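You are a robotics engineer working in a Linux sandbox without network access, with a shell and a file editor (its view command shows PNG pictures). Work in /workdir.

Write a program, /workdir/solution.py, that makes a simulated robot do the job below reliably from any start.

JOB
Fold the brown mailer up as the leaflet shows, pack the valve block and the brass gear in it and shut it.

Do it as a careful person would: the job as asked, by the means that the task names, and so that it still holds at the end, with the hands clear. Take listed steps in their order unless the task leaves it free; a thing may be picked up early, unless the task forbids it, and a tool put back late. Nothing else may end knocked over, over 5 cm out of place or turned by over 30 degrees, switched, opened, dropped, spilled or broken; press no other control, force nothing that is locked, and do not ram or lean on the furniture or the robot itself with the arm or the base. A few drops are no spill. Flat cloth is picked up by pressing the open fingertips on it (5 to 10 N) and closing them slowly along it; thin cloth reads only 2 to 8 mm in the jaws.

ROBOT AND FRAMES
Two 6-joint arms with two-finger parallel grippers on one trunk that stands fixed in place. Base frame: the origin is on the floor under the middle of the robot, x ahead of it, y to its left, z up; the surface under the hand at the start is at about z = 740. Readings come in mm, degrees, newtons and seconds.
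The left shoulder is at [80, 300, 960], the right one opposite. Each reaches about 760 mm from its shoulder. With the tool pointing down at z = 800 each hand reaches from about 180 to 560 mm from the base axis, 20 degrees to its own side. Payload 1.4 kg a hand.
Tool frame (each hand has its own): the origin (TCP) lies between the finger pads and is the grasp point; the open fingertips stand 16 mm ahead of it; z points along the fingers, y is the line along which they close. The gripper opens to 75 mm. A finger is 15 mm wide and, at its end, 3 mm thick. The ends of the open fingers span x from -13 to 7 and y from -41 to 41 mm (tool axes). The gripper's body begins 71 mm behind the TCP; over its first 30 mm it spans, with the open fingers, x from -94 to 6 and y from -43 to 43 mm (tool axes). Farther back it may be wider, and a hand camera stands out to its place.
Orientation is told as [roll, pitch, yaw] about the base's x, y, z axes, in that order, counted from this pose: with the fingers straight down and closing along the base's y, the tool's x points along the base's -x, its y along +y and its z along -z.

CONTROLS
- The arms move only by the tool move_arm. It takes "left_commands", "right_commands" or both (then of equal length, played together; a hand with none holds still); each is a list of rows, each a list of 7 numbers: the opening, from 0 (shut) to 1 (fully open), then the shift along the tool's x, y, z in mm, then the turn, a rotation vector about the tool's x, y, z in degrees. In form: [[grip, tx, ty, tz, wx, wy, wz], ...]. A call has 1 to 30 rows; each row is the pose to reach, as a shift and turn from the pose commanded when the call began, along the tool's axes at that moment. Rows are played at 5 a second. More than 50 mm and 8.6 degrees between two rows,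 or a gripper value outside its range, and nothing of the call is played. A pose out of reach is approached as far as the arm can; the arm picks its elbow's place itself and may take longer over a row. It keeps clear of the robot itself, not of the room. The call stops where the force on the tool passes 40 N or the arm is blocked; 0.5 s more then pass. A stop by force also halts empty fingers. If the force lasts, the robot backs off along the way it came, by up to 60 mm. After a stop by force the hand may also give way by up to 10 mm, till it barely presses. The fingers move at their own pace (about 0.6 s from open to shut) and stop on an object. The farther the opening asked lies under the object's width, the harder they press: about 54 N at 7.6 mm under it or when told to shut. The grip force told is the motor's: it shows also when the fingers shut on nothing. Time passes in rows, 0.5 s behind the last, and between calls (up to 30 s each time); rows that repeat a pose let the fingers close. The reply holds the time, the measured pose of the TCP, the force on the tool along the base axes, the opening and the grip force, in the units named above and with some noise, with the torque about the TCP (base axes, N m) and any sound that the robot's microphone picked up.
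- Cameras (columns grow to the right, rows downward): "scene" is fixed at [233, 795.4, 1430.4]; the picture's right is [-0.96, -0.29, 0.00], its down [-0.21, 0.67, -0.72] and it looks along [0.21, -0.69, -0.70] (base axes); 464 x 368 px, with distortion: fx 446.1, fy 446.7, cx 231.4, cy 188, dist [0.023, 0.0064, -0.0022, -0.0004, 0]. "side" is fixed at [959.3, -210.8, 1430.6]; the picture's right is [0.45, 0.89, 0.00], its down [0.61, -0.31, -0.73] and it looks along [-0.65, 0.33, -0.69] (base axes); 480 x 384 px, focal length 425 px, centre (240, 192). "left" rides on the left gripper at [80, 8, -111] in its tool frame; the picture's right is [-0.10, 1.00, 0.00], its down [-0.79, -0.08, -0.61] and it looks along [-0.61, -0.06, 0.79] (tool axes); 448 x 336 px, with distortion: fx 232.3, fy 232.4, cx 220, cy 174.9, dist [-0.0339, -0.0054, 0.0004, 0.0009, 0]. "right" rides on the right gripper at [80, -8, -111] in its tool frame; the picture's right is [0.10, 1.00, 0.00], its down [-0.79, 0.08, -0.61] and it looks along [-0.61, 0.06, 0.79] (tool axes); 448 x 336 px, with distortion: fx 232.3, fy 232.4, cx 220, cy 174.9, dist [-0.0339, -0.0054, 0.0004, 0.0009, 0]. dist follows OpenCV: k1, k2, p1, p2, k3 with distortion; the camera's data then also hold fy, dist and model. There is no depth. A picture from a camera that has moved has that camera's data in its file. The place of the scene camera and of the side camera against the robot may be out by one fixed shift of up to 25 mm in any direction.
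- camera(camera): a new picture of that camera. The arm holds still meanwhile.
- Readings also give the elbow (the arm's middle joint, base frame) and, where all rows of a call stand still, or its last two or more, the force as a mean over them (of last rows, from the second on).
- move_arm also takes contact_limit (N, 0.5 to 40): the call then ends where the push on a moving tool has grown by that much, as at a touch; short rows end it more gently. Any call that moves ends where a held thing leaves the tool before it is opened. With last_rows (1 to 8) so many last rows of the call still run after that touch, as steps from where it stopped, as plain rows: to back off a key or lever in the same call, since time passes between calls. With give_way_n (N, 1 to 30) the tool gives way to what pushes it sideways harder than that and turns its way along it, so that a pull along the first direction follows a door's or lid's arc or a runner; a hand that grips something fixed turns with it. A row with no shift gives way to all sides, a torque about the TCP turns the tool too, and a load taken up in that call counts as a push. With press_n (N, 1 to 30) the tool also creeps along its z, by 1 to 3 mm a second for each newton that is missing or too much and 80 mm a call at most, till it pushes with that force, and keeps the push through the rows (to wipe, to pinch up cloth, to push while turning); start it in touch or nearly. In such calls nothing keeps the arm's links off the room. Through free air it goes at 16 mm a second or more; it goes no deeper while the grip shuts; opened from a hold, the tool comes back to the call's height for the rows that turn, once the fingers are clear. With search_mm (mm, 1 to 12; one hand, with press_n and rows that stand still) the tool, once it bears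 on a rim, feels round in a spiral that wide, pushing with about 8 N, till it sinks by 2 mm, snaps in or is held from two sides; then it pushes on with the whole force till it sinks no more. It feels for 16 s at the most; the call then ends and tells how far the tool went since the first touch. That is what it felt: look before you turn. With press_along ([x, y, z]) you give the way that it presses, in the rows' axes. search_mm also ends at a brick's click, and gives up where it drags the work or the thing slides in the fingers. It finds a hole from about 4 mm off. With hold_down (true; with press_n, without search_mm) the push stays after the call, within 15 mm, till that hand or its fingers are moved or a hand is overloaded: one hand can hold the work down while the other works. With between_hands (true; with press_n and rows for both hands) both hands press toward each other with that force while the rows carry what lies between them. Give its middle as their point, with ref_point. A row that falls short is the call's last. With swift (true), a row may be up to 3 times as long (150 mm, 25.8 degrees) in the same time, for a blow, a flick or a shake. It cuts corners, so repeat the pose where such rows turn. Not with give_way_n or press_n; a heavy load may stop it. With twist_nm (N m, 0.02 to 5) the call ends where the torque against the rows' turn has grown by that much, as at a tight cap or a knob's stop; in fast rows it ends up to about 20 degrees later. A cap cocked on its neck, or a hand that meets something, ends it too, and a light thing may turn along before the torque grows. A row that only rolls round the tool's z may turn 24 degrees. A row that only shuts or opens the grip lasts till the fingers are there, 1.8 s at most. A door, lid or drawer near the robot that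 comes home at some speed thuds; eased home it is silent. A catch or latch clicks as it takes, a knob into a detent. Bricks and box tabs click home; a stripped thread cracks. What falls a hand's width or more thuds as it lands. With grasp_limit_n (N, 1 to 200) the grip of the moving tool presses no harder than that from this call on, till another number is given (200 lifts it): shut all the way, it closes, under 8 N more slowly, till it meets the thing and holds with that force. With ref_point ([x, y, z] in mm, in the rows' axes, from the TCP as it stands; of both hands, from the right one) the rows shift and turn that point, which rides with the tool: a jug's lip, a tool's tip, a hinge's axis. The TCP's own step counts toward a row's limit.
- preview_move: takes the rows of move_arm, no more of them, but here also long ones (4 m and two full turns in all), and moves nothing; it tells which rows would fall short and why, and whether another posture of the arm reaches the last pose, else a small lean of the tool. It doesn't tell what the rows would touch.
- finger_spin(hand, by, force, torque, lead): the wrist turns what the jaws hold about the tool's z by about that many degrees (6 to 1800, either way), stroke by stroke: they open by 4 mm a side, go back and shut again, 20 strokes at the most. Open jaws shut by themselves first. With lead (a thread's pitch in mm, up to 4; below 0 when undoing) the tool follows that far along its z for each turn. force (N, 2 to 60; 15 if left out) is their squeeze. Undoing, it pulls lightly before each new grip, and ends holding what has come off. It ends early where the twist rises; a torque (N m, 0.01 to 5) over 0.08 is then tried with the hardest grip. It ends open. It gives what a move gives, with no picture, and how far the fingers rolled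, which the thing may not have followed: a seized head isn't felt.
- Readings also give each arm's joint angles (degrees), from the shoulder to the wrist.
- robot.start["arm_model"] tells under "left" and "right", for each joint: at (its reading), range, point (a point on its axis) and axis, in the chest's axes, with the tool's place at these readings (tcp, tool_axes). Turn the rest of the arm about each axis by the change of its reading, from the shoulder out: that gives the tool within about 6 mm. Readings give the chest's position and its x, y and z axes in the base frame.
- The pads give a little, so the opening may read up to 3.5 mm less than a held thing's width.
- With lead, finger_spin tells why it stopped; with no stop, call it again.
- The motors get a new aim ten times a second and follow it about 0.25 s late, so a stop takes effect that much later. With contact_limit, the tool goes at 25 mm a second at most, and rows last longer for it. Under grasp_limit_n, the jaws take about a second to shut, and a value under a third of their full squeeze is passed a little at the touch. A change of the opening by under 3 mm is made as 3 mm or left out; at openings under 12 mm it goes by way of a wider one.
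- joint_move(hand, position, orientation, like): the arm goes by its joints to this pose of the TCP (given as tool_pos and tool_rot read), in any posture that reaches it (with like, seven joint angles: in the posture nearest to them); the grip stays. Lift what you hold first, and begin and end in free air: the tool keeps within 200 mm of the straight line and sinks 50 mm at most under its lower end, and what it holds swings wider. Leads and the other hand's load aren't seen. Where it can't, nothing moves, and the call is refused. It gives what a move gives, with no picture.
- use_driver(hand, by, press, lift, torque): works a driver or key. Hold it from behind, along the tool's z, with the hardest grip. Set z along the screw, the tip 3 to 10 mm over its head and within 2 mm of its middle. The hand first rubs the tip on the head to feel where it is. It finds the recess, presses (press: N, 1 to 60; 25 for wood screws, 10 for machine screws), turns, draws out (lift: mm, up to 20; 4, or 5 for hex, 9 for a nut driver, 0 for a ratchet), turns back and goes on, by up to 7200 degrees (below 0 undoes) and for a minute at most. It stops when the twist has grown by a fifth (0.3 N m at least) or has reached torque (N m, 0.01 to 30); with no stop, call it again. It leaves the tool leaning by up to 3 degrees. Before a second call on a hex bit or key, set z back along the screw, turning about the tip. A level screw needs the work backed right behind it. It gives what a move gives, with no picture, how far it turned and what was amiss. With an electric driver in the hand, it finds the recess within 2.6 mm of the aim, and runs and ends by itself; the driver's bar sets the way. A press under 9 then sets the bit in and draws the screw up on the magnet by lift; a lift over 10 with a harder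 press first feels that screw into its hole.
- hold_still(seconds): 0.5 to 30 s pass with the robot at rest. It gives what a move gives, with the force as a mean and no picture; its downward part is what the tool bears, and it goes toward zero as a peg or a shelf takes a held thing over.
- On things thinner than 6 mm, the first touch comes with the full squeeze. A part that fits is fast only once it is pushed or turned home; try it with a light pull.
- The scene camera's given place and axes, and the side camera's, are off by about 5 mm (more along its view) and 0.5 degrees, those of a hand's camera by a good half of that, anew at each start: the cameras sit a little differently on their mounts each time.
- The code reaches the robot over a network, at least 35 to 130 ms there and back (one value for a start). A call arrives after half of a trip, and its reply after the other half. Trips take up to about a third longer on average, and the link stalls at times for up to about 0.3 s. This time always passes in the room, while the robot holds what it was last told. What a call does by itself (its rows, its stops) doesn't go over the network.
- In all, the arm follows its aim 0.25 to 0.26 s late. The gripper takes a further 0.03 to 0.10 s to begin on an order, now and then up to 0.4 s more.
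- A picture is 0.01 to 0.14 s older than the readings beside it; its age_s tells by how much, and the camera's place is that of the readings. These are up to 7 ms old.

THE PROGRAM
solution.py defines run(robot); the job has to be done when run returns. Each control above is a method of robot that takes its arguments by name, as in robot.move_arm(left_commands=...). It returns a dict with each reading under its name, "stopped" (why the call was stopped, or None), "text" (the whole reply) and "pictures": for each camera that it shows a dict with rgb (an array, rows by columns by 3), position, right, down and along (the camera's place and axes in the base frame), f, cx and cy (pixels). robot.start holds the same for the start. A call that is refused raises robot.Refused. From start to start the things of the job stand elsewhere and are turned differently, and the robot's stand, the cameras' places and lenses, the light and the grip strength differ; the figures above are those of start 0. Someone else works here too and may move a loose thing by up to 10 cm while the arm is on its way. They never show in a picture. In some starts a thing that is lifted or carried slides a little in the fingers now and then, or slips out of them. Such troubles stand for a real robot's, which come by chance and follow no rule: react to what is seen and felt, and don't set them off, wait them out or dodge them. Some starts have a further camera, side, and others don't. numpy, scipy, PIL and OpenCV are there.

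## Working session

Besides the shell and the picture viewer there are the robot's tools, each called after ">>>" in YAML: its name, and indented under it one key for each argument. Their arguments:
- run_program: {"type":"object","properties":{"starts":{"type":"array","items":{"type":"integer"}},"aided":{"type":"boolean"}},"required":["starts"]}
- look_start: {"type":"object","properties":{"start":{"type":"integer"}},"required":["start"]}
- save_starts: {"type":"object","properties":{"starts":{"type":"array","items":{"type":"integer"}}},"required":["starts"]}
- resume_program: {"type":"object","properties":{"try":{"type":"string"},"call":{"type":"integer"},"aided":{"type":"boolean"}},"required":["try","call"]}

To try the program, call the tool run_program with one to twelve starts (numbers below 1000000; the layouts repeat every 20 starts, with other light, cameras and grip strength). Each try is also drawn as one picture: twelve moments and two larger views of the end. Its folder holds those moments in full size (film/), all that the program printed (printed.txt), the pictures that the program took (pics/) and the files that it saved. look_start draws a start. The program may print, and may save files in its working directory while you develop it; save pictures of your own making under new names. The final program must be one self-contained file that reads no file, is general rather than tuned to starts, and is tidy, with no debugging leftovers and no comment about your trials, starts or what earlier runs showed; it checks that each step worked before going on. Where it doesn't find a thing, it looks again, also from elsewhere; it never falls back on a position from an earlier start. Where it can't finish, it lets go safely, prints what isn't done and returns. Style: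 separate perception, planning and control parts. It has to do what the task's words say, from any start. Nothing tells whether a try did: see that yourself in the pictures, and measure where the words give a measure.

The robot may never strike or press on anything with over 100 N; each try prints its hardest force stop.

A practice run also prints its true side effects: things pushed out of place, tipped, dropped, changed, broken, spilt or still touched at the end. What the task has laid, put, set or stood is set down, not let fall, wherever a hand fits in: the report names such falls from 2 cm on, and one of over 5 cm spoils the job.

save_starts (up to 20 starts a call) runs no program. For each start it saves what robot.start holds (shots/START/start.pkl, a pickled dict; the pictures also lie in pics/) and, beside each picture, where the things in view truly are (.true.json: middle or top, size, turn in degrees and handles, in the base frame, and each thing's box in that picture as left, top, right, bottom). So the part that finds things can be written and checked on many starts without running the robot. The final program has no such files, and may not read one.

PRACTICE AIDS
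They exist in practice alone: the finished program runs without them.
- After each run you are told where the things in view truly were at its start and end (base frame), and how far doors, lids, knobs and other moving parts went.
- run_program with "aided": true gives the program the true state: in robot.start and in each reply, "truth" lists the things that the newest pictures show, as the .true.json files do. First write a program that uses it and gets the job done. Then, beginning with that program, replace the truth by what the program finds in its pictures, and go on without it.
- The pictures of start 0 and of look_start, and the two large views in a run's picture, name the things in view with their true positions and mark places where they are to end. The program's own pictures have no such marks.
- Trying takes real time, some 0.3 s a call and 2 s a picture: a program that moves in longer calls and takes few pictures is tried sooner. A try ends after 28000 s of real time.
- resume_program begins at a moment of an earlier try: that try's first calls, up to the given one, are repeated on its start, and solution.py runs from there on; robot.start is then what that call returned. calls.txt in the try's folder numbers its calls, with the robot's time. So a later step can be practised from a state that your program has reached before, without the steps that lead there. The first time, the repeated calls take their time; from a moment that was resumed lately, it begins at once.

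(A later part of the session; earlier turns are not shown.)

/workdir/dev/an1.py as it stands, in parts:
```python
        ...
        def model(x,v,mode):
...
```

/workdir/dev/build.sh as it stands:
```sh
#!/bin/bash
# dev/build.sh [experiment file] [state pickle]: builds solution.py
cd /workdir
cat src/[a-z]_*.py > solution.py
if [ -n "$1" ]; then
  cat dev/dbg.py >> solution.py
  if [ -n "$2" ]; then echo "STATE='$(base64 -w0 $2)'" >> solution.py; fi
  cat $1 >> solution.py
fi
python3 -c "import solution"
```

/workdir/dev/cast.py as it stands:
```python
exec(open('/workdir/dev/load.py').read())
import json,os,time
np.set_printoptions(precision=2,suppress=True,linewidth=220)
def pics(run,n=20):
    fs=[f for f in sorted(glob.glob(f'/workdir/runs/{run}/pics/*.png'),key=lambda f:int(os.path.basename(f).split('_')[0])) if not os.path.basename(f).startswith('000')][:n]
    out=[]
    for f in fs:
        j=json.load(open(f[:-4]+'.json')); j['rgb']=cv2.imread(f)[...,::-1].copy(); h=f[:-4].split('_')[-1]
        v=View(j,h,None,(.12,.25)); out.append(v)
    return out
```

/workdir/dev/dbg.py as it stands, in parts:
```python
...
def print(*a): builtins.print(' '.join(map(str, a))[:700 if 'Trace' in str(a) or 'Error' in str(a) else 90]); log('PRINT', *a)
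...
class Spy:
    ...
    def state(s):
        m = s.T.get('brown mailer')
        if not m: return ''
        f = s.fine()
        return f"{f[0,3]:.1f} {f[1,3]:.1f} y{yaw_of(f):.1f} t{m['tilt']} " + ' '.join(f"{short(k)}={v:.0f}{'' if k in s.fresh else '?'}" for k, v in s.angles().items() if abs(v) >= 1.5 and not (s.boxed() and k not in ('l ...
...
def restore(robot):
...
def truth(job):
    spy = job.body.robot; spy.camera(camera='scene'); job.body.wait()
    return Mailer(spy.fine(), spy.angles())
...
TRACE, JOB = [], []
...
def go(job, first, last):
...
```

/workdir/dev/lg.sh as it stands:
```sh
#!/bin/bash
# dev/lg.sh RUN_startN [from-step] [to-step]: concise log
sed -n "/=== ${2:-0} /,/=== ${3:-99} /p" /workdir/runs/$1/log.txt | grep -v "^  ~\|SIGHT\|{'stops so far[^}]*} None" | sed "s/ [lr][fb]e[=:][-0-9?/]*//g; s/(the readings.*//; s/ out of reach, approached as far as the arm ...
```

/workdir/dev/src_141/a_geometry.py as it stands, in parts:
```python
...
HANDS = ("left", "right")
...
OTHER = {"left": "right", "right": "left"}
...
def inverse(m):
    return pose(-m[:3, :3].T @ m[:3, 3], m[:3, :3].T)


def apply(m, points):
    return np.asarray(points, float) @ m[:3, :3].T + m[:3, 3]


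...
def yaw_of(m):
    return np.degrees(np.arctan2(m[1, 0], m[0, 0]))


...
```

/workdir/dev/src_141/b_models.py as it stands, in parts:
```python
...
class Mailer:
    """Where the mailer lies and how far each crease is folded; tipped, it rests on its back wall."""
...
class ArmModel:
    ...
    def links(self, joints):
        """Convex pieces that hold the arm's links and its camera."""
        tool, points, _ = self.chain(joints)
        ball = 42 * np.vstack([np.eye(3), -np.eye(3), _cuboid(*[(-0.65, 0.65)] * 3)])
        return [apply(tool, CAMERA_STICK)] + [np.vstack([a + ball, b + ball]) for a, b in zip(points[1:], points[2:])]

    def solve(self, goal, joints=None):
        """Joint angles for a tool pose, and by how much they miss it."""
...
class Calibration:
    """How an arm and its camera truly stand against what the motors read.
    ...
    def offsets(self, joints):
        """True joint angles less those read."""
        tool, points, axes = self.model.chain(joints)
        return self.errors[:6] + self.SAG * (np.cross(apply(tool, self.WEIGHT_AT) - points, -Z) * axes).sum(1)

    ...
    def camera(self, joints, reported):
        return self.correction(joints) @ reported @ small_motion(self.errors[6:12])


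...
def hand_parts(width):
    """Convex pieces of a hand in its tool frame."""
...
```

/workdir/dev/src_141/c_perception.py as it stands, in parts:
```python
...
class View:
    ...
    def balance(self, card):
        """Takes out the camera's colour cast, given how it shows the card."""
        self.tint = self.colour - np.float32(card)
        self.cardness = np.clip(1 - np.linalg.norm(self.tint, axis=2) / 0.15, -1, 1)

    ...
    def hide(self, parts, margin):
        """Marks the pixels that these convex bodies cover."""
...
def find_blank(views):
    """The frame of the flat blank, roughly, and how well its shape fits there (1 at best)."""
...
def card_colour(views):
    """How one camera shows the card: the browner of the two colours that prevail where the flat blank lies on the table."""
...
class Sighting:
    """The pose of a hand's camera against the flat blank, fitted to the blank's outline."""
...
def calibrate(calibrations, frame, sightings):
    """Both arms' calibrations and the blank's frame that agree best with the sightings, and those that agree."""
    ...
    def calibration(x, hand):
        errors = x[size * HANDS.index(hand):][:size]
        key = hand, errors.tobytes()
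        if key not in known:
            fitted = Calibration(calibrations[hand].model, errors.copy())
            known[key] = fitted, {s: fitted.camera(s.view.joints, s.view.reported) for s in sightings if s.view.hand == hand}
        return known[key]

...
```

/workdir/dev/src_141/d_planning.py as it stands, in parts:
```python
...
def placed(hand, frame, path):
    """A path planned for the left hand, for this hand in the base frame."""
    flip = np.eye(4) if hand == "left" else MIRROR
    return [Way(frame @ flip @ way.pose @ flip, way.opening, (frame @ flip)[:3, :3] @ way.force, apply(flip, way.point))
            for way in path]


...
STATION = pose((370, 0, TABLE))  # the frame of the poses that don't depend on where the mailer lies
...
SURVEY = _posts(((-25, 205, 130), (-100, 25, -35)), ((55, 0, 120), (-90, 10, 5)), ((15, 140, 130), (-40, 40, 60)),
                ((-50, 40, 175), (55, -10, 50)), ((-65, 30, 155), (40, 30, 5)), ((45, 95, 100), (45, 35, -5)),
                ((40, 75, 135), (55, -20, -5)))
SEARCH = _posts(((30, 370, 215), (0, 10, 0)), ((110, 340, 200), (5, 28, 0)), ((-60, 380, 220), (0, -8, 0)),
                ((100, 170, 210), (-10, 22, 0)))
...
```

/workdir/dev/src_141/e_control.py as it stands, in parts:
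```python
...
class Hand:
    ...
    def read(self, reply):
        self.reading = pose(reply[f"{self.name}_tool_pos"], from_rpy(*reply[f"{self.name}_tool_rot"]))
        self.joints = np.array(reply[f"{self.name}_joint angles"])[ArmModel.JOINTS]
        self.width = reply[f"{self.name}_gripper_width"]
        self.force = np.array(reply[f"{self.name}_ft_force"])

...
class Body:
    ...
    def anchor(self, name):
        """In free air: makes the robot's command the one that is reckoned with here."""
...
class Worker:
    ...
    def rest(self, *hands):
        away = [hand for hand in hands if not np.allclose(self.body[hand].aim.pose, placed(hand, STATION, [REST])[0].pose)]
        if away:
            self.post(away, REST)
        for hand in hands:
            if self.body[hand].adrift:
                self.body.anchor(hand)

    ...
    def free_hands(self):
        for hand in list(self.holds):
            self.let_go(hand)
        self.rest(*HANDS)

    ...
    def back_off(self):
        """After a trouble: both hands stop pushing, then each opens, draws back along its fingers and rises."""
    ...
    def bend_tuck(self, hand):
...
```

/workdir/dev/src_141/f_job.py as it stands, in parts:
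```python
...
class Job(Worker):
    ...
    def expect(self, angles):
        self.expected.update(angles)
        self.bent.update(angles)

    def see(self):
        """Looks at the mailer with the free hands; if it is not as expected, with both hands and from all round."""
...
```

>>> run_program:
  starts: [123]
  aided: true

```text
start 123: the program ran to its end; ended at 1165 s after 595 calls; force stops 0; side effects: none; picture: runs/142_start123/film.png
truly, at the start (base frame, mm): brown mailer middle [256.0, 134.0, 741.0], turned -90.0 degrees; valve block middle [368.0, 377.0, 748.0], turned -47.0 degrees; brown mailer inside top [260.0, 134.0, 743.0], turned -90.0 degrees; brass gear middle [369.0, -213.0, 748.0], turned -121.0 degrees; brown mailer right outer wall middle [257.0, 4.0, 741.0], turned to -0.0 degrees (shut 90.0, open 0.0); brown mailer right wall top middle [257.0, -30.0, 741.0], turned to 0.0 degrees (shut 90.0, open 0.0); brown mailer right back ear middle [344.0, 15.0, 741.0], turned to 0.0 degrees (shut 90.0, open 0.0); brown mailer right inner wall middle [257.0, -65.0, 741.0], turned to 0.0 degrees (shut 90.0, open 0.0); brown mailer right front ear middle [170.0, 14.0, 741.0], turned to -0.0 degrees (shut 90.0, open 0.0); brown mailer left inner wall middle [256.0, 334.0, 741.0], turned to 0.0 degrees (shut 90.0, open 0.0); brown mailer left wall top middle [256.0, 299.0, 741.0], turned to 0.0 degrees (shut 90.0, open 0.0); brown mailer back wall middle [345.0, 135.0, 741.0], turned to -0.0 degrees (shut 90.0, open 0.0); brown mailer left back ear middle [343.0, 255.0, 741.0], turned to 0.0 degrees (shut 90.0, open 0.0); brown mailer front wall middle [169.0, 134.0, 741.0], turned to 0.0 degrees (shut 90.0, open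 0.0); brown mailer left outer wall middle [256.0, 264.0, 741.0], turned to -0.0 degrees (shut 90.0, open 0.0); brown mailer right lid wing middle [432.0, 25.0, 741.0], turned to 0.0 degrees (shut 90.0, open 0.0)
truly, at the end (base frame, mm): brown mailer middle [375.0, -1.0, 741.0], turned -88.0 degrees; valve block middle [373.0, 31.0, 751.0], turned 2.0 degrees; brown mailer inside top [379.0, -1.0, 743.0], turned -88.0 degrees; brass gear middle [375.0, -34.0, 751.0], turned -178.0 degrees; brown mailer left wall top middle [371.0, 94.0, 805.0], turned to 88.9 degrees (shut 90.0, open 0.0); brown mailer right wall top middle [378.0, -96.0, 804.0], turned to 90.9 degrees (shut 90.0, open 0.0); brown mailer left front ear middle [339.0, 93.0, 772.0], turned to 89.5 degrees (shut 90.0, open 0.0); brown mailer left outer wall middle [371.0, 98.0, 773.0], turned to 89.6 degrees (shut 90.0, open 0.0); brown mailer right outer wall middle [378.0, -99.0, 773.0], turned to 89.6 degrees (shut 90.0, open 0.0); brown mailer left inner wall middle [371.0, 91.0, 774.0], turned to 90.4 degrees (shut 90.0, open 0.0); brown mailer left lid wing middle [372.0, 86.0, 779.0], turned to 89.8 degrees (shut 90.0, open 0.0); brown mailer right lid wing middle [379.0, -88.0, 779.0], turned to 89.0 degrees (shut 90.0, open 0.0); brown mailer right inner wall middle [378.0, -92.0, 773.0], turned to 88.4 degrees (shut 90.0, open 0.0); brown mailer left back ear middle [402.0, 95.0, 771.0], turned to 89.5 degrees (shut 90.0, open 0.0); brown mailer right back ear middle [409.0, -95.0, 771.0], turned to 89.5 degrees (shut 90.0, open 0.0); brown mailer lid middle [375.0, -1.0, 802.0], turned to 91.2 degrees (shut 90.0, open 0.0)
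truly, parts that move: brown mailer right outer wall turns from 90 (shut) to 0 (open) degrees: -0 at the start, -0 to 90.4 on the way, 89.6 at the end; brown mailer right wall top turns from 90 (shut) to 0 (open) degrees: 0 at the start, 0 to 97.3 on the way, 90.9 at the end; brown mailer right back ear turns from 90 (shut) to 0 (open) degrees: 0 at the start, -0.9 to 169.6 on the way, 89.5 at the end; brown mailer right inner wall turns from 90 (shut) to 0 (open) degrees: 0 at the start, 0 to 107.9 on the way, 88.4 at the end; brown mailer right front ear turns from 90 (shut) to 0 (open) degrees: -0 at the start, -69.9 to 172 on the way, 89.5 at the end; brown mailer left inner wall turns from 90 (shut) to 0 (open) degrees: 0 at the start, -0.1 to 107.5 on the way, 90.4 at the end; brown mailer left wall top turns from 90 (shut) to 0 (open) degrees: 0 at the start, -0.1 to 90.3 on the way, 88.9 at the end; brown mailer back wall turns from 90 (shut) to 0 (open) degrees: -0 at the start, -0.1 to 91.5 on the way, 91.2 at the end
374.6 -1.0 y2.0 t0 L=91 T=88?
```

```bash
cd /workdir && dev/build.sh && md5sum solution.py dev/solution_141.py
dev/lg.sh 142_start123 0 15 | cut -c1-130; ls runs/141_start123/pics | head -12; cat runs/141_start123/pics/$(ls runs/141_start123/pics | grep json | sed -n 6p) | head -c 900
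```

```text
bbd7662c03405bc3afb33299406d7ab4  solution.py
bbd7662c03405bc3afb33299406d7ab4  dev/solution_141.py
=== 0 finding the mailer call 0 t=0
survey err [ 0.2  1.2 -0.4] 128.0 588.0 (-518.0, 646.0)
=== 1 making room call 43 t=64
=== 2 back wall call 83 t=115
#97 t=140 SEE0 277.9 17.3 y-1.2 t0  | err [-0.2  0.8 -0.2]  0.65 0s 
#110 t=162 SEE1 279.1 7.9 y-0.6 t0  | err [-0.2  0.3 -0.2]  0.68 0s 
#126 t=196 SEE2 280.6 10.6 y-0.8 t0 | err [ 0.1  1.7 -0.2]  0.63 1s 
#140 t=226 SEE3 280.6 10.6 y-0.3 t0 B=19 | err [-0.5  2.8 -0.1]  0.61 2s 
#153 t=263 SEE4 280.8 11.0 y0.0 t0 B=40 | err [-0.1  2.5 -0.3]  0.65 2s 
=== 3 front wall call 156 t=268
#169 t=292 SEE5 361.0 -1.0 y0.0 t0 B=40? | err [-0.2 -0.2 -0.1] B:34/40 0.54 1s 
#191 t=341 SEE6 360.2 -0.2 y0.0 t0 F=33 B=35 | err [-0.3  2.2 -0.2] F:39/33 L:-6/-0 0.51 1s 
#210 t=376 SEE7 360.2 0.0 y0.0 t0 F=89 B=35 | err [-1.9  2.1 -0.5] L:-10/-0 0.61 4s 
=== 4 back wall upright call 213 t=381
#228 t=406 SEE8 300.2 -4.6 y0.1 t0 F=89? B=33? | err [-0.6  0.2 -0.1]  0.64 1s 
#244 t=452 SEE9 299.4 -4.4 y0.3 t0 F=89 B=57 lo=-5? | err [-0.9  3.  -0.2] lo:3/-5 0.62 2s 
=== 5 left ears call 247 t=457
#262 t=482 SEE10 378.8 -4.4 y0.1 t0 F=89? B=56? | err [-0.9  0.1 -0.1]  0.59 1s 
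#276 t=516 SEE11 378.8 -4.2 y0.0 t0 F=89 B=43 | err [-0.2  2.1  0.2]  0.63 3s 
#289 t=546 SEE12 379.2 -4.0 y0.0 t0 F=80 B=43 | err [-0.5  1.8  0.2]  0.58 2s 
=== 6 right ears call 292 t=551
#306 t=585 SEE13 379.4 -4.4 y0.3 t0 F=80 B=42 | err [ 1.4 -1.7 -0.9]  0.62 2s 
#319 t=615 SEE14 379.4 -4.4 y0.3 t0 F=71 B=42 | err [ 0.8 -3.6 -0.9] 0.65 2s 
=== 7 front wall upright call 322 t=620
#335 t=647 SEE15 379.4 -4.6 y0.3 t0 F=90 B=42 | err [ 0.7 -2.2 -0.8] 0.65 1s 
=== 8 left side call 338 t=652
#360 t=704 SEE16 379.8 -4.2 y0.0 t0 F=90 B=42 lo=15 lr=8? | err [-0.6  3.6 -0.1] L:-4/1 0.58 2s 
  #383 EXTRA act:2156>seat_side:1670 {'heard': 'click, click'} None
#397 t=783 SEE17 385.4 1.4 y-1.5 t0 F=90? B=91? lo=90 lr=87 li=93 lw=-2 | err [-0.1  0.9 -0.6] L:-5/-1 lr:80/87 li:105/93 0.55 9s 
=== 9 right side call 397 t=783
#419 t=836 SEE18 389.0 3.0 y0.2 t0 F=90 B=91 lo=90 lr=90 li=90 ro=13? rr=9? | err [ 0.6 -0.3 -0.4] ro:18/13 rr:-1/9 0.64 2s 
  #428 EXTRA act:2156>seat_side:1665 {'heard': 'click, click'} None
#444 t=894 SEE19 388.8 2.2 y-0.6 t0  | err [ 0.3  2.5 -0.6] rr:77/91 ri:117/88 0.55 9s 
=== 10 gear call 444 t=894
#468 t=928 SEE20 389.2 2.0 y-0.7 t0  | err [ 0.2 -0.9  0.2]  0.53 1s 
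#473 PEEK right valve block 0.00 [ 36.  395.5   8. ] brass gear 0.85 [ -1.8 -32.   11. ]
=== 11 valve block call 473 t=935
#497 t=969 SEE21 389.2 2.0 y-0.7 t0  | err [-0.1 -3.4  0. ]  0.54 1s 
#502 PEEK left valve block 1.00 [-1.6 32.  11. ] brass gear 0.93 [ -1.8 -32.   11. ]
=== 12 left wing call 502 t=976
#522 t=1020 SEE22 389.2 2.2 y-0.7 t0 L=-2? | err [-0.4 -3.  -0.1] lw:83/90 rr:87/91 0.56 3s 
=== 13 right wing call 522 t=1020
#542 t=1063 SEE23 389.8 2.0 y-0.7 t0 L=-2? | err [-0.1 -3.2 -0.3] lw:84/90 rw:92/88 rr:87/91 0.61 3s 
=== 14 lid call 542 t=1063
#558 t=1098 SEE24 389.8 1.4 y-0.6 t0 L=2? T=51? | err [-0.2 -3.6  0. ] lw:80/90 rr:86/91 0.58 5s 
#573 t=1128 SEE25 382.8 -1.0 y-0.7 t0 L=26? T=82? | err [-0.2 -2.9  0.1] lw:79/90 rr:86/91 0.62 5s 
#593 t=1164 SEE26 374.6 -1.0 y2.0 t0 L=91 T=88? | err [-0.9 -1.5 -0.3] lw:66/90 rr:86/91 0.58 5s 
=== 15 END call 593 t=1164
000_left.json
000_left.png
000_right.json
000_right.png
000_scene.json
000_scene.png
000_side.json
000_side.png
003_left.json
003_left.png
004_right.json
004_right.png
{"position": [304.8, -264.7, 1055.4], "right": [-0.5238, 0.8517, -0.0127], "down": [0.5945, 0.3761, 0.7107], "along": [0.61, 0.3647, -0.7034], "f": 232.3, "cx": 220.0, "cy": 174.9, "fy": 232.4, "dist": [-0.0339, -0.0054, 0.0004, 0.0009, 0], "model": "radial", "age_s": 0.101}
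```

```bash
cd /workdir && grep -n "^class Calibration" -A50 src/b_models.py | cut -d- -f2- ; grep -n "^class Sighting" -A105 src/c_perception.py | cut -d- -f2-
```

```text
181:class Calibration:
    """How an arm and its camera truly stand against what the motors read.

    The errors are six joint offsets, the camera's shift and turn on its mount, and the shift and turn of the arm's base.
    """

    USUAL = np.r_[0, 1.1, 0.25, 0.35, 0, 0, np.zeros(6), 0, 0, 0, 0, -1.15, 0]
    SPREAD = np.r_[0.4, 0.3, 0.3, 2.5, 1.8, 2.2, 2.2, 2.2, 2.5, 0.16, 0.16, 0.16, 2.5, 2.5, 2.5, 0.12, 0.2, 0.12]
    SAG = np.array([0, 0, 0, 0.003, 0.006, 0])
    WEIGHT_AT = np.array([-30.0, 0, -110])

    def __init__(self, model, errors=USUAL):
        self.model, self.errors = model, errors
        read, true = (model.chain(model.middle + offsets)[0][:3, 3] for offsets in (0, errors[:6]))
        self.base = pose(read) @ small_motion(errors[12:]) @ pose(-true)

    def offsets(self, joints):
        """True joint angles less those read."""
        tool, points, axes = self.model.chain(joints)
        return self.errors[:6] + self.SAG * (np.cross(apply(tool, self.WEIGHT_AT) - points, -Z) * axes).sum(1)

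    def correction(self, joints):
        """The motion from the tool's pose as read to its true pose."""
        return self.base @ self.model.chain(joints + self.offsets(joints))[0] @ inverse(self.model.chain(joints)[0])

    def camera(self, joints, reported):
        return self.correction(joints) @ reported @ small_motion(self.errors[6:12])


# Sections through a finger: z in the tool's frame, x of its sloping back, thickness.
FINGER = [(16, -5, 3), (-10, -26, 6), (-37, -50, 17), (-58, -90, 28), (-71, -90, 29)]
TIP = np.array([0.5, 0.0, 16.0])
PALM = np.array([6.0, 0.0, -58.7])
OPENING = 75.0
CAMERA_STICK = _cuboid((-20, 100), (-22, 22), (-138, -105))


def hand_parts(width):
    """Convex pieces of a hand in its tool frame."""
    parts = []
    for s in (1, -1):
        sections = [_cuboid((back, 6), (s * width / 2, s * (width / 2 + thick)), (z,)) for z, back, thick in FINGER]
        parts += [np.vstack(pair) for pair in zip(sections, sections[1:])]
    return parts + [_cuboid((-90, 6), (-30, 30), (-71, -61)), _cuboid((-94, 6), (-45, 45), (-101, -71)),
                    _cuboid((-73, -13), (-30, 30), (-200, -101))]


295:class Sighting:
    """The pose of a hand's camera against the flat blank, fitted to the blank's outline."""

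    def __init__(self, view, frame):
        self.view = view
        points = apply(frame, EDGE_POINT[ON_RIM_OF_BLANK])
        outward = EDGE_OUTWARD[ON_RIM_OF_BLANK] @ frame[:3, :3].T
        camera = view.pose
        for reach in (40, 30, 20, 12, 8, 5, 4, 4):
            pixels, depth = view.project(points, camera)
            along = unit(view.project(points + np.cross(Z, outward), camera)[0] - pixels)
            normals = along[:, ::-1] * (1, -1)
            normals *= np.sign(((view.project(points + outward, camera)[0] - pixels) * normals).sum(1))[:, None]
            thickness = np.abs(((view.project(points + Z * CUT_EDGE, camera)[0] - pixels) * normals).sum(1))
            offsets, heights = find_steps(view, view.cardness, pixels, normals, reach)
            found = (heights > 0.6) & (depth > 30)
            targets = pixels + normals * (offsets - thickness)[:, None]

            def misses(x):
                moved = view.project(points[found], camera @ small_motion(x))[0]
                return ((moved - targets[found]) * normals[found]).sum(1)

            for _ in range(4):
                miss = misses(np.zeros(6))
                jac = np.array([(misses(0.01 * e) - miss) / 0.01 for e in np.eye(6)]).T
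                weighted = jac.T / (1 + (6 * miss / reach) ** 2)
                information = weighted @ jac + np.diag([1, 1, 1, 10, 10, 10]) * reach ** 2 / 500
                camera = camera @ small_motion(-np.linalg.solve(information, weighted @ miss))
        self.camera = inverse(frame) @ camera
        self.support = int((np.abs(miss) < 1).sum())
        self.good = self.support > 70 and self.support > 0.7 * len(miss)
        spread = np.linalg.inv(information) + np.diag([0.5, 0.5, 0.5, 0.15, 0.15, 0.15]) ** 2
        self.weight = np.linalg.cholesky(np.linalg.inv(spread)).T


def calibrate(calibrations, frame, sightings):
    """Both arms' calibrations and the blank's frame that agree best with the sightings, and those that agree."""
    size = len(Calibration.USUAL)
    known = {}

    def calibration(x, hand):
        errors = x[size * HANDS.index(hand):][:size]
        key = hand, errors.tobytes()
        if key not in known:
            fitted = Calibration(calibrations[hand].model, errors.copy())
            known[key] = fitted, {s: fitted.camera(s.view.joints, s.view.reported) for s in sightings if s.view.hand == hand}
        return known[key]

    def misses(x):
        cameras, lying = {**calibration(x, "left")[1], **calibration(x, "right")[1]}, on_table(*x[-3:], TABLE)
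        return np.array([s.weight @ motion_vector(inverse(lying @ s.camera) @ cameras[s]) for s in sightings])

    usual = np.r_[Calibration.USUAL, Calibration.USUAL, frame[:2, 3], yaw_of(frame)]
    spread = np.r_[Calibration.SPREAD, Calibration.SPREAD, 100, 100, 100]
    x, trust = usual, np.ones(len(sightings))
    for tolerance in (12, 6, 4, 4):
        x = least_squares(lambda x: np.r_[(misses(x) * trust[:, None]).ravel(), (x - usual) / spread], x, x_scale=spread, max_nfev=3).x
        trust = 1 / np.hypot(1, (np.linalg.norm(misses(x), axis=1) / tolerance) ** 2)
    return ({hand: calibration(x, hand)[0] for hand in HANDS}, on_table(*x[-3:], TABLE),
            [s for s, share in zip(sightings, trust) if share > 0.5])


class Tracker:
    """Fits the mailer's place and crease angles to pictures."""

    def __init__(self, views):
        self.views = views

    def cover(self, poses):
        """Pixels of card less pixels of anything else, within the silhouette."""
        corners = np.vstack([apply(m, outline) for m, outline in zip(poses, OUTLINES.values())])
        ends, total = np.cumsum([len(outline) for outline in OUTLINES.values()]), 0.0
        for view in self.views:
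            shape = np.zeros_like(view.hidden)
            for polygon in np.split(np.clip(view.project(corners)[0] * 8, -3e4, 3e4).astype(np.int32), ends[:-1]):
                cv2.fillPoly(shape, [polygon], 1, shift=3)
            total += view.cardness[shape > view.hidden].sum()
        return float(total)

    def evidence(self, poses):
        """For each panel, the pixels of border that should show, and how many of these do."""
        due, shown = np.zeros((2, len(poses)))
        for view in self.views:
            edges = Edges(view, poses)
            if len(edges.index):
                due += np.bincount(EDGE_PANEL[edges.index], edges.length, len(poses))
                shown += np.bincount(EDGE_PANEL[edges.index], edges.length * edges.steps(1.5)[1], len(poses))
        return due, shown

    def score(self, mailer):
        poses = mailer.stacked()
        due, shown = self.evidence(poses)
        return 0.12 * self.cover(poses) + shown.sum() - 0.45 * due.sum()

    def relocated(self, mailer):
        """The mailer at that place of a wide grid where the silhouette fits best."""
        trials = (mailer.moved((u, v, 0)) for u, v in product(range(-120, 121, 40), repeat=2))
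        return max(trials, key=lambda trial: self.cover(trial.stacked()))

    def shifted(self, mailer, steps):
        """Climbs to the place nearby where the silhouette fits best."""
        best = self.cover(mailer.stacked())
        for step in steps:
            for _ in range(10):
                trials = [mailer.moved(step * sign * axis * (1, 1, 0.4)) for axis in np.eye(3) for sign in (1, -1)]
                covers = [self.cover(trial.stacked()) for trial in trials]
```

```bash
cd /workdir && cat dev/tb.py | head -50; cat dev/load.py | head -20
```

```text
exec(open('/workdir/dev/cast.py').read())
def survey_of(run):
    """Survey views of a debug run, rebuilt from its pictures."""
    job = state(run, 1)['job']; views = pics(run, 20); body = job.body
    posts = [(w, w) for w in LOOKOUTS + SEARCH[:1] for _ in (0, 1)] + [(w, REST) for w in SURVEY] * 2
    for v, (own, other) in zip(views, posts):
        for h, w in ((v.hand, own), (OTHER[v.hand], other)):
            H = body[h]; p = placed(h, STATION, [w])[0].pose
            j = H.model.solve(inverse(H.calibration.base) @ p, H.model.middle)[0]; j = j - H.calibration.offsets(j)
            if h == v.hand: v.joints = j; v.pose = H.calibration.camera(j, v.reported)
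            parts = [apply(p, part) for part in hand_parts(0)]
            v.hide(parts[:-1] if h == v.hand else parts + H.model.links(j), 6)
    for h in HANDS:
        c = card_colour([v for v in views if v.hand == h])
        for v in views:
            if v.hand == h: v.balance(c)
    return views, job.mailer.frame
if __name__ == '__main__':
    ims=[]
    for run in sys.argv[1:]:
        views, frame = survey_of(run); t = Table(views, frame); print(run, len(views), t.near, t.far, t.sides, np.round(t.tint*100))
        tint, seen = mosaic(views, 'tint'); rgb = mosaic(views,'rgb')[0].astype(np.uint8)
        top = cv2.medianBlur((t.shows_top(tint, 0.06) & seen).astype(np.uint8), 5)
        ims += [rgb[50:][::-1,::-1], (top*255)[50:][::-1,::-1]]
    sheet(ims, 2, 1.3)
exec(open('/workdir/dev/chk.py').read())
def entries(run): return pickle.load(open(f'/workdir/runs/{run}/views.pkl','rb'))
def view_of(e):
    v=View({**e['picture'],'rgb':cv2.imdecode(e['picture']['rgb'],1)},e['hand'],e['joints'],(.12,.25)); v.pose=e['pose']; v.hidden=cv2.imdecode(e['hidden'],0); return v
def sheet(ims,cols,scale=1,name='dev/t.png'):
    ims=[cv2.resize(np.ascontiguousarray(i),None,fx=scale,fy=scale,interpolation=cv2.INTER_AREA if scale<1 else cv2.INTER_LINEAR) for i in ims]
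    ims=[i if i.ndim==3 else np.dstack([i]*3) for i in ims]; ims+=[ims[0]*0]*(-len(ims)%cols)
    cv2.imwrite('/workdir/'+name,np.vstack([np.hstack(ims[i:i+cols]) for i in range(0,len(ims),cols)])[...,::-1])
RUNS=[f'078_start{k}' for k in (0,3,7,9,11,12,13,16,18,19)]

class _U(pickle.Unpickler):
    def find_class(s, m, n): return globals()[n] if m == 'sol' else super().find_class(m, n)
def state(run,k): return _U(open(f'/workdir/runs/{run}/s{k}.pkl','rb')).load()
def cases(run): return pickle.load(open(f'/workdir/runs/{run}/cases.pkl','rb'))
def cview(e):
    v=view_of(e); v.balance(e['colour']); return v
def table_of(d):
    t=Table.__new__(Table); vars(t).update(d); return t
```

```bash
cd /workdir && cat dev/cast.py | head -20; cat > dev/cal141.py <<'E'
__name__='x'
exec(open('/workdir/dev/tb.py').read())
def recal(run, like):
    job = state(like, 1)['job']; views = pics(run, 22); body = job.body
    posts = [(w, w) for w in LOOKOUTS + SEARCH[:1] for _ in (0, 1)] + [(w, REST) for w in SURVEY] * 2
    for v, (own, other) in zip(views, posts):
        for h, w in ((v.hand, own), (OTHER[v.hand], other)):
            H = body[h]; p = placed(h, STATION, [w])[0].pose; c = Calibration(H.model)
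            j = H.model.solve(inverse(c.base) @ p, H.model.middle)[0]; j = j - c.offsets(j)
            if h == v.hand: v.joints = j; v.pose = c.camera(j, v.reported)
            parts = [apply(p, part) for part in hand_parts(0)]
            v.hide(parts[:-1] if h == v.hand else parts + H.model.links(j), 6)
    views = views[:len(posts)]
    for h in HANDS:
        c = card_colour([v for v in views if v.hand == h])
        for v in views:
            if v.hand == h: v.balance(c)
    frame, fit = find_blank(views)
    S = [Sighting(v, frame) for v in views]
    cals, frame, kept = calibrate({h: body[h].calibration for h in HANDS}, frame, [s for s in S if s.good])
    return job, cals, frame, S, kept
if len(sys.argv) > 1:
    np.set_printoptions(precision=1, suppress=True, linewidth=200)
    for run in sys.argv[1:]:
        job, cals, frame, S, kept = recal(run, '142_start123')
        print(run, frame[:2,3], yaw_of(frame), ' '.join(f"{s.view.hand[0]}{s.support}{'' if s in kept else 'X' if s.good else 'x'}" for s in S))
        for h in HANDS: print(h, cals[h].errors)
    for h in HANDS: print('142', h, job.body[h].calibration.errors)
E
python3 dev/cal141.py 141_start123 142_start123
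```

```text
exec(open('/workdir/dev/load.py').read())
import json,os,time
np.set_printoptions(precision=2,suppress=True,linewidth=220)
def pics(run,n=20):
    fs=[f for f in sorted(glob.glob(f'/workdir/runs/{run}/pics/*.png'),key=lambda f:int(os.path.basename(f).split('_')[0])) if not os.path.basename(f).startswith('000')][:n]
    out=[]
    for f in fs:
        j=json.load(open(f[:-4]+'.json')); j['rgb']=cv2.imread(f)[...,::-1].copy(); h=f[:-4].split('_')[-1]
        v=View(j,h,None,(.12,.25)); out.append(v)
    return out
141_start123 [256.7 135.2] -0.05127128652095788 l169 r197 l224 r157 l116X r0x l153 l142 l110 l84 l211 l149 l204 r221 r213 r193 r149 r131 r14x r132
left [-0.4  0.9  0.7  1.5 -2.2  6.8 -0.1 -0.2  0.9  0.4 -0.2 -0.2  1.1 -0.1 -0.8  0.1 -1.2  0. ]
right [-0.1  1.1  0.6 -2.3  0.6  0.5 -1.4 -0.7 -5.1 -0.  -0.1 -0.  -1.1  0.1 -1.7  0.  -1.2 -0. ]
142_start123 [256.5 135.5] -0.07404279660088789 l170 r198 l221 r152 l118 r0x l150 l142 l110 l84 l207 l152 l206 r219 r213 r195 r150 r130 r15x r132
left [-0.4  0.8  0.7  1.6 -2.2  6.7 -0.2 -0.5  0.8  0.4 -0.2 -0.2  1.1 -0.  -0.7  0.  -1.2  0. ]
right [-0.1  1.2  0.6 -2.4  0.6  0.5 -1.1 -1.  -5.1  0.  -0.1 -0.  -1.1  0.  -1.6  0.  -1.1 -0. ]
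142 left [-0.4  0.9  0.7  1.6 -2.2  6.7 -0.2 -0.4  0.6  0.4 -0.2 -0.2  1.  -0.1 -1.   0.  -1.2  0. ]
142 right [-0.1  1.2  0.6 -2.4  0.6  0.5 -1.1 -1.  -5.1  0.  -0.  -0.  -1.   0.1 -1.6  0.  -1.1 -0. ]
```

```bash
cd /workdir && cat > dev/x70.py <<'E'
TRUTH = False
FIRST, LAST = 14, 14
def main(robot):
    job = restore(robot); job.step = FIRST; JOB[:] = [job]
    try:
        for h in HANDS: job.body.anchor(h)
        job.mailer = Mailer(truth(job).frame, job.mailer.angles); job.see()
        go(job, FIRST, LAST); job.free_hands()
    except (Unfinished, Trouble) as t:
        print('STOPPED', job.step, t); job.back_off()
    truth(job); print(job.body.robot.state())
E
dev/build.sh dev/x70.py runs/142_start123/s14.pkl
```

```text
(no output)
```

>>> resume_program:
  try: "141_start123"
  call: 647
  aided: true

```text
start 123: the program ran to its end; ended at 1696 s after 216 calls; force stops 3, the hardest at 44 N; side effects: none; picture: runs/143_start123/film.png
truly, at the start (base frame, mm): brown mailer middle [256.0, 134.0, 741.0], turned -90.0 degrees; valve block middle [368.0, 377.0, 748.0], turned -47.0 degrees; brown mailer inside top [260.0, 134.0, 743.0], turned -90.0 degrees; brass gear middle [369.0, -213.0, 748.0], turned -121.0 degrees; brown mailer right outer wall middle [257.0, 4.0, 741.0], turned to -0.0 degrees (shut 90.0, open 0.0); brown mailer right wall top middle [257.0, -30.0, 741.0], turned to 0.0 degrees (shut 90.0, open 0.0); brown mailer right back ear middle [344.0, 15.0, 741.0], turned to 0.0 degrees (shut 90.0, open 0.0); brown mailer right inner wall middle [257.0, -65.0, 741.0], turned to 0.0 degrees (shut 90.0, open 0.0); brown mailer right front ear middle [170.0, 14.0, 741.0], turned to -0.0 degrees (shut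 90.0, open 0.0); brown mailer left inner wall middle [256.0, 334.0, 741.0], turned to 0.0 degrees (shut 90.0, open 0.0); brown mailer left wall top middle [256.0, 299.0, 741.0], turned to 0.0 degrees (shut 90.0, open 0.0); brown mailer back wall middle [345.0, 135.0, 741.0], turned to -0.0 degrees (shut 90.0, open 0.0); brown mailer left back ear middle [343.0, 255.0, 741.0], turned to 0.0 degrees (shut 90.0, open 0.0); brown mailer front wall middle [169.0, 134.0, 741.0], turned to 0.0 degrees (shut 90.0, open 0.0); brown mailer left outer wall middle [256.0, 264.0, 741.0], turned to -0.0 degrees (shut 90.0, open 0.0); brown mailer right lid wing middle [432.0, 25.0, 741.0], turned to 0.0 degrees (shut 90.0, open 0.0)
truly, at the end (base frame, mm): brown mailer middle [491.0, -69.0, 741.0], turned -114.0 degrees; valve block middle [498.0, -18.0, 751.0], turned -24.0 degrees; brown mailer inside top [495.0, -70.0, 743.0], turned -114.0 degrees; brass gear middle [464.0, -81.0, 751.0], turned 154.0 degrees; brown mailer right lid wing middle [453.0, -147.0, 815.0], turned to 88.9 degrees (shut 90.0, open 0.0); brown mailer right wall top middle [453.0, -156.0, 805.0], turned to 79.9 degrees (shut 90.0, open 0.0); brown mailer right outer wall middle [452.0, -159.0, 773.0], turned to 89.7 degrees (shut 90.0, open 0.0); brown mailer right inner wall middle [455.0, -152.0, 775.0], turned to 99.3 degrees (shut 90.0, open 0.0); brown mailer right back ear middle [481.0, -168.0, 771.0], turned to 89.5 degrees (shut 90.0, open 0.0); brown mailer tuck flap middle [433.0, -43.0, 863.0], turned to 36.0 degrees (shut 90.0, open 0.0); brown mailer lid middle [500.0, -72.0, 835.0], turned to 55.6 degrees (shut 90.0, open 0.0); brown mailer front wall middle [440.0, -46.0, 773.0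], turned to 90.9 degrees (shut 90.0, open 0.0); brown mailer back wall middle [543.0, -91.0, 773.0], turned to 91.1 degrees (shut 90.0, open 0.0); brown mailer left front ear middle [501.0, 31.0, 771.0], turned to 89.5 degrees (shut 90.0, open 0.0); brown mailer left lid wing middle [523.0, 13.0, 815.0], turned to 88.5 degrees (shut 90.0, open 0.0); brown mailer left wall top middle [530.0, 19.0, 805.0], turned to 89.9 degrees (shut 90.0, open 0.0)
truly, parts that move: brown mailer right outer wall turns from 90 (shut) to 0 (open) degrees: -0 at the start, -0.1 to 90.5 on the way, 89.7 at the end; brown mailer right wall top turns from 90 (shut) to 0 (open) degrees: 0 at the start, -10.3 to 81.1 on the way, 79.9 at the end; brown mailer right back ear turns from 90 (shut) to 0 (open) degrees: 0 at the start, -0.5 to 168.2 on the way, 89.5 at the end; brown mailer right inner wall turns from 90 (shut) to 0 (open) degrees: 0 at the start, 0 to 141.3 on the way, 99.3 at the end; brown mailer right front ear turns from 90 (shut) to 0 (open) degrees: -0 at the start, -69.4 to 172 on the way, 89.5 at the end; brown mailer left inner wall turns from 90 (shut) to 0 (open) degrees: 0 at the start, 0 to 107.5 on the way, 89.5 at the end; brown mailer left wall top turns from 90 (shut) to 0 (open) degrees: 0 at the start, -0.1 to 95.4 on the way, 89.9 at the end; brown mailer back wall turns from 90 (shut) to 0 (open) degrees: -0 at the start, -0.1 to 109.2 on the way, 91.1 at the end
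sliding the mailer into reach: the fingers missed the front wall
sliding the mailer into reach: the fingers missed the front wall
sliding the mailer into reach: the fingers missed the front wall
sliding the mailer into reach: stopped in row 6 (left hand): the force on the tool passed 
sliding the mailer into reach: the fingers missed the front wall
sliding the mailer into reach: the fingers missed the front wall
sliding the mailer into reach: the fingers missed the front wall
sliding the mailer into reach: the fingers missed the front wall
STOPPED 14 sliding the mailer into reach
491.4 -68.8 y-23.7 t0 L=56 T=36 rr=80 ri=99
```

```bash
cd /workdir && dev/build.sh
grep -v '~' runs/143_start123/log.txt | cut -c1-150 | head -14; grep -v "look_from\|rest:" runs/143_start123/trace.txt | head -32 | cut -c1-150
```

```text
#555 t=1371 SEE0 381.0 -1.0 y1.2 t0 L=-2? T=35? rr=81 ri=98 | err [-0.5 -2.7 -0. ] L:3/-2 T:-1/35 lw:81/88 rr:86/81 ri:87/98 a=0.56 1s 
=== 14 lid call 555 t=1371
#571 t=1405 SEE1 416.8 -10.0 y-4.1 t0 L=27? T=36 rr=81 ri=98 | err [-0.3 -1.6 -0.2] lw:81/88 rr:86/81 ri:88/98 a=0.57 5s 
PRINT sliding the mailer into reach: the fingers missed the front wall
#587 t=1429 SEE2 447.6 -44.0 y-6.1 t0 L=26 T=36 rr=81 ri=98 | err [-0.3 -2.7 -0.7] lw:83/88 rr:86/81 ri:87/98 a=0.55 1s 
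#602 t=1454 SEE3 387.8 -12.0 y-0.7 t0 L=22? T=34 rr=81 ri=99 | err [-0.5 -2.8  0.1] T:53/34 lw:77/88 rr:85/81 ri:88/99 a=0.57 1s 
#622 t=1490 SEE4 402.0 -13.0 y-4.1 t0 L=53 T=28 rr=81 ri=99 | err [-0.9 -1.4 -0.2] lw:83/88 rr:85/81 ri:88/99 a=0.53 5s 
#642 t=1524 SEE5 414.0 -15.8 y-7.0 t0 L=54 T=28 rr=81 ri=99 | err [-0.7  0.7 -0.4] rw:85/89 rr:85/81 ri:88/99 a=0.57 5s 
PRINT sliding the mailer into reach: the fingers missed the front wall
#658 t=1548 SEE6 425.0 -14.0 y-9.3 t0 L=55 T=30 rr=80 ri=99 | err [-0.9  0.5 -0.8] rw:85/89 rr:85/80 ri:88/99 a=0.61 1s 
PRINT sliding the mailer into reach: the fingers missed the front wall
#674 t=1571 SEE7 438.2 -12.0 y-14.7 t0 L=56 T=30 rr=80 ri=99 | err [-2.1  0.2 -0.4] L:60/56 rr:85/80 ri:88/99 a=0.56 1s 
  #676 EXTRA slide_box:1552>hold_front_wall:1730 {} stopped in row 6 (left hand): the force on the tool passed its limit at 40 N (the readings are fro
PRINT sliding the mailer into reach: stopped in row 6 (left hand): the force on the tool passed its limit at 40 N (the readings are from after the sto
556 bend_tuck:1748 l at=78,57,247 err=-0.3,0.6,-2.6 ff=0,0,0 P=4,-1,2 F=5 w=44 >> L=2
557 bend_tuck:1749 l at=57,25,215 err=-0.1,0.5,-0.8 ff=0,0,0 P=0,-0,-1 F=1 w=0
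558 bend_tuck:1750 l at=18,25,187 err=0.4,10.5,-19.6 ff=2,0,-8 P=2,-2,-6 F=8 w=0 >> y=-3 L=21 T=70
559 bend_tuck:1752 l at=16,25,168 err=-2.4,8.2,-19.9 ff=2,0,-6 P=3,-1,-5 F=6 w=22 >> x=416 y=-10 yaw=-4 L=55 T=36 vbx=417 vby=27 bgx=410 bgy=-41
560 bend_tuck:1754 l at=24,25,199 err=1.1,-2.7,6.3 ff=0,0,0 P=1,-0,2 F=3 w=34 >> L=30 T=39
561 bend_tuck:1755 l at=-5,60,219 err=1.0,-3.6,4.4 ff=0,0,0 P=-1,2,-0 F=2 w=34 >> L=27 T=36
572 hold_front_wall:1729 l at=-57,25,83 err=-4.4,5.1,-0.1 ff=0,0,0 P=3,-2,-0 F=5 w=36 >> x=447 y=-44 yaw=-6 L=30 T=56 vbx=447 vby=-7 bgx=438 bgy=-74
573 hold_front_wall:1730 l at=-57,25,38 err=0.9,0.7,-1.3 ff=0,0,0 P=1,-1,-2 F=2 w=0 >> L=26 T=36
574 back_off:1523 l at=-57,25,38 err=0.9,0.7,-1.3 ff=0,0,0 P=1,-1,-2 F=2 w=0 | r at=-83,-294,184 err=0.2,-2.2,-0.2 ff=0,0,0 P=-3,-1,-1 F=4 w=0
575 edge_away:1516 l at=-57,25,38 err=0.9,0.7,-1.3 ff=0,0,0 P=-0,0,-2 F=2 w=0
576 edge_away:1516 l at=-57,60,109 err=1.7,0.7,-0.9 ff=0,0,0 P=0,1,1 F=2 w=0
577 edge_away:1516 l at=-57,60,137 err=-1.0,2.4,-1.7 ff=0,0,0 P=-0,1,3 F=3 w=0
588 hold_front_wall:1729 l at=-56,25,83 err=-2.9,2.0,-0.9 ff=0,0,0 P=3,-3,0 F=5 w=36 >> x=458 y=-57 L=22 vbx=456 vby=-18 bgx=447 bgy=-86
589 hold_front_wall:1730 l at=-56,25,38 err=4.1,-1.7,0.3 ff=0,0,0 P=2,-2,-2 F=2 w=2 >> x=452 vbx=451 bgx=443
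590 slide_box:1553 l at=-131,56,38 err=6.1,-2.3,0.0 ff=0,0,0 P=-3,1,0 F=4 w=2 >> x=388 y=-12 yaw=-1 vbx=383 vby=26 bgx=381 bgy=-42
591 let_go:1498 l at=-56,25,38 err=3.6,-1.1,-0.7 ff=0,0,0 P=-3,1,1 F=3 w=36
592 let_go:1499 l at=-86,25,118 err=0.2,-1.6,-1.4 ff=0,0,0 P=0,1,2 F=2 w=36
603 shut_lid:1769 l at=-16,21,200 err=-4.3,2.3,3.7 ff=0,0,0 P=0,-1,-1 F=2 w=71
604 shut_lid:1770 l at=-43,21,120 err=-10.4,6.0,-3.9 ff=0,0,-3 P=3,-2,-2 F=4 w=54 >> L=62 T=40
605 shut_lid:1771 l at=-31,21,102 err=-14.8,8.3,-9.1 ff=0,0,-4 P=-1,2,-0 F=3 w=37 >> x=399 yaw=-4 L=74 vbx=396 bgx=391
606 shut_lid:1773 l at=-37,21,86 err=-15.3,12.2,-13.8 ff=0,0,-6 P=-1,2,-0 F=2 w=37 >> x=401 L=82
607 shut_lid:1773 l at=-39,21,73 err=-16.2,15.4,-15.7 ff=0,0,-6 P=3,-2,-5 F=6 w=37 >> L=86 T=46
608 shut_lid:1774 l at=-10,20,80 err=1.9,6.2,-8.3 ff=0,0,-7 P=-1,-1,-3 F=3 w=75 >> T=36
609 press_lid:1779 l at=-11,20,68 err=1.1,6.4,-1.8 ff=0,0,-8 P=2,-6,-22 F=23 w=74 >> T=21
610 press_lid:1779 l at=-11,20,68 err=-2.0,8.9,-7.1 ff=0,0,-14 P=1,-5,-25 F=26 w=74 >> 
611 press_lid:1780 l at=-11,20,98 err=2.9,0.4,-0.1 ff=0,0,0 P=-1,-0,1 F=2 w=74 >> L=69 T=27
612 press_lid:1781 l at=2,72,194 err=1.9,-0.9,-0.3 ff=0,0,0 P=-0,1,2 F=2 w=74 >> L=53
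623 shut_lid:1769 l at=-66,21,159 err=-3.8,1.2,1.9 ff=0,0,0 P=1,-0,-1 F=1 w=75
624 shut_lid:1770 l at=-66,21,139 err=-2.3,0.6,-0.7 ff=0,0,0 P=-0,0,-2 F=3 w=75
625 shut_lid:1771 l at=-33,21,96 err=-14.4,9.1,-10.3 ff=0,0,-4 P=-1,2,-1 F=3 w=37 >> x=408 y=-14 yaw=-7 L=79 T=33 vbx=406 bgx=398
626 shut_lid:1773 l at=-37,21,86 err=-17.1,11.4,-15.4 ff=0,0,-6 P=-2,2,0 F=3 w=37 >> L=85
627 shut_lid:1773 l at=-39,21,73 err=-13.9,11.1,-12.7 ff=0,0,-6 P=2,-1,-7 F=7 w=37 >> x=414 y=-16 T=45 vbx=411 vby=23 bgx=402 bgy=-45
```

```bash
cd /workdir && awk '$1>542 && $1<572' runs/142_start123/trace.txt | grep -v "look_from\|rest:" | cut -c1-150
```

```text
543 bend_tuck:1748 l at=78,57,247 err=-2.1,-1.4,-3.9 ff=0,0,0 P=4,-1,3 F=5 w=44
544 bend_tuck:1749 l at=57,25,215 err=0.4,-0.6,-1.9 ff=0,0,0 P=6,-3,-1 F=6 w=2
545 bend_tuck:1750 l at=18,25,187 err=-0.6,-0.1,-5.7 ff=2,-0,-8 P=-1,-1,-9 F=9 w=2 >> L=1 T=73
546 bend_tuck:1752 l at=16,25,168 err=1.5,2.3,-2.3 ff=2,-0,-6 P=2,-0,-7 F=7 w=23 >> L=4 T=102
547 bend_tuck:1754 l at=24,25,199 err=3.1,-2.9,5.5 ff=0,0,0 P=1,0,2 F=3 w=34 >> L=2 T=51
548 bend_tuck:1755 l at=-5,60,219 err=2.8,-0.6,2.0 ff=0,0,0 P=-1,2,-0 F=2 w=34
559 crease_lid:1759 l at=80,20,230 err=1.5,-1.1,-0.2 ff=0,0,0 P=3,-2,2 F=5 w=61
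560 crease_lid:1760 l at=60,20,130 err=-5.1,3.1,-7.3 ff=1,-0,-4 P=2,-1,-4 F=4 w=39 >> T=141
561 crease_lid:1761 l at=7,20,109 err=-1.7,5.8,-15.4 ff=0,0,-4 P=-2,0,-4 F=5 w=40 >> x=384 L=55 vbx=383 vby=36 bgx=383 bgy=-29
562 crease_lid:1762 l at=23,20,122 err=1.0,0.8,-2.0 ff=0,0,0 P=-1,0,0 F=1 w=68 >> y=-1 L=29 T=82 vby=32 bgy=-34
563 crease_lid:1763 l at=-17,66,173 err=2.5,-2.7,3.9 ff=0,0,0 P=-0,2,-1 F=3 w=68 >> L=26
```

```bash
cd /workdir && python3 - <<'E'
L=[l.split() for l in open('runs/141_start123/calls.txt')]
# runs of moves between camera calls
out=[];s=None
for n,t,_,k,*r in L:
    if k!='camera':
        if s is None: s=(n,t); c=0
        c+=1
    elif s:
        if c>2: out.append(f'{s[0]}@{float(s[1]):.0f}x{c}')
        s=None
print(' '.join(out))
E
```

```text
48@72x8 68@97x8 81@114x7 93@138x6 104@158x19 128@200x11 142@235x9 154@263x8 165@299x10 180@328x17 200@376x15 218@419x15 236@462x14 253@492x11 269@523x11 283@567x11 299@597x9 311@628x8 322@656x12 337@694x8 348@724x11 362@756x20 385@811x27 417@878x8 430@909x17 450@960x20 475@1007x8 488@1038x22 522@1113x10 540@1142x3 548@1152x10 566@1181x14 585@1223x13 603@1266x11 619@1299x10 634@1332x8 647@1358x11 663@1388x11 679@1421x8 692@1447x11 708@1477x11 724@1512x8 737@1539x11 753@1568x8 766@1595x11
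```

```bash
cd /workdir && cat > dev/x71.py <<'E'
TRUTH = False
FIRST, LAST = 14, 14
def main(robot):
    job = restore(robot); job.step = FIRST; JOB[:] = [job]
    for h in HANDS: job.body.anchor(h)
    job.mailer = Mailer(truth(job).frame, job.mailer.angles); job.see()
    job.expect({"lid": 0, "tuck": 55}); job.bend_tuck("left"); job.rest(*HANDS); job.see()
E
dev/build.sh dev/x71.py runs/142_start123/s14.pkl
```

```text
(no output)
```

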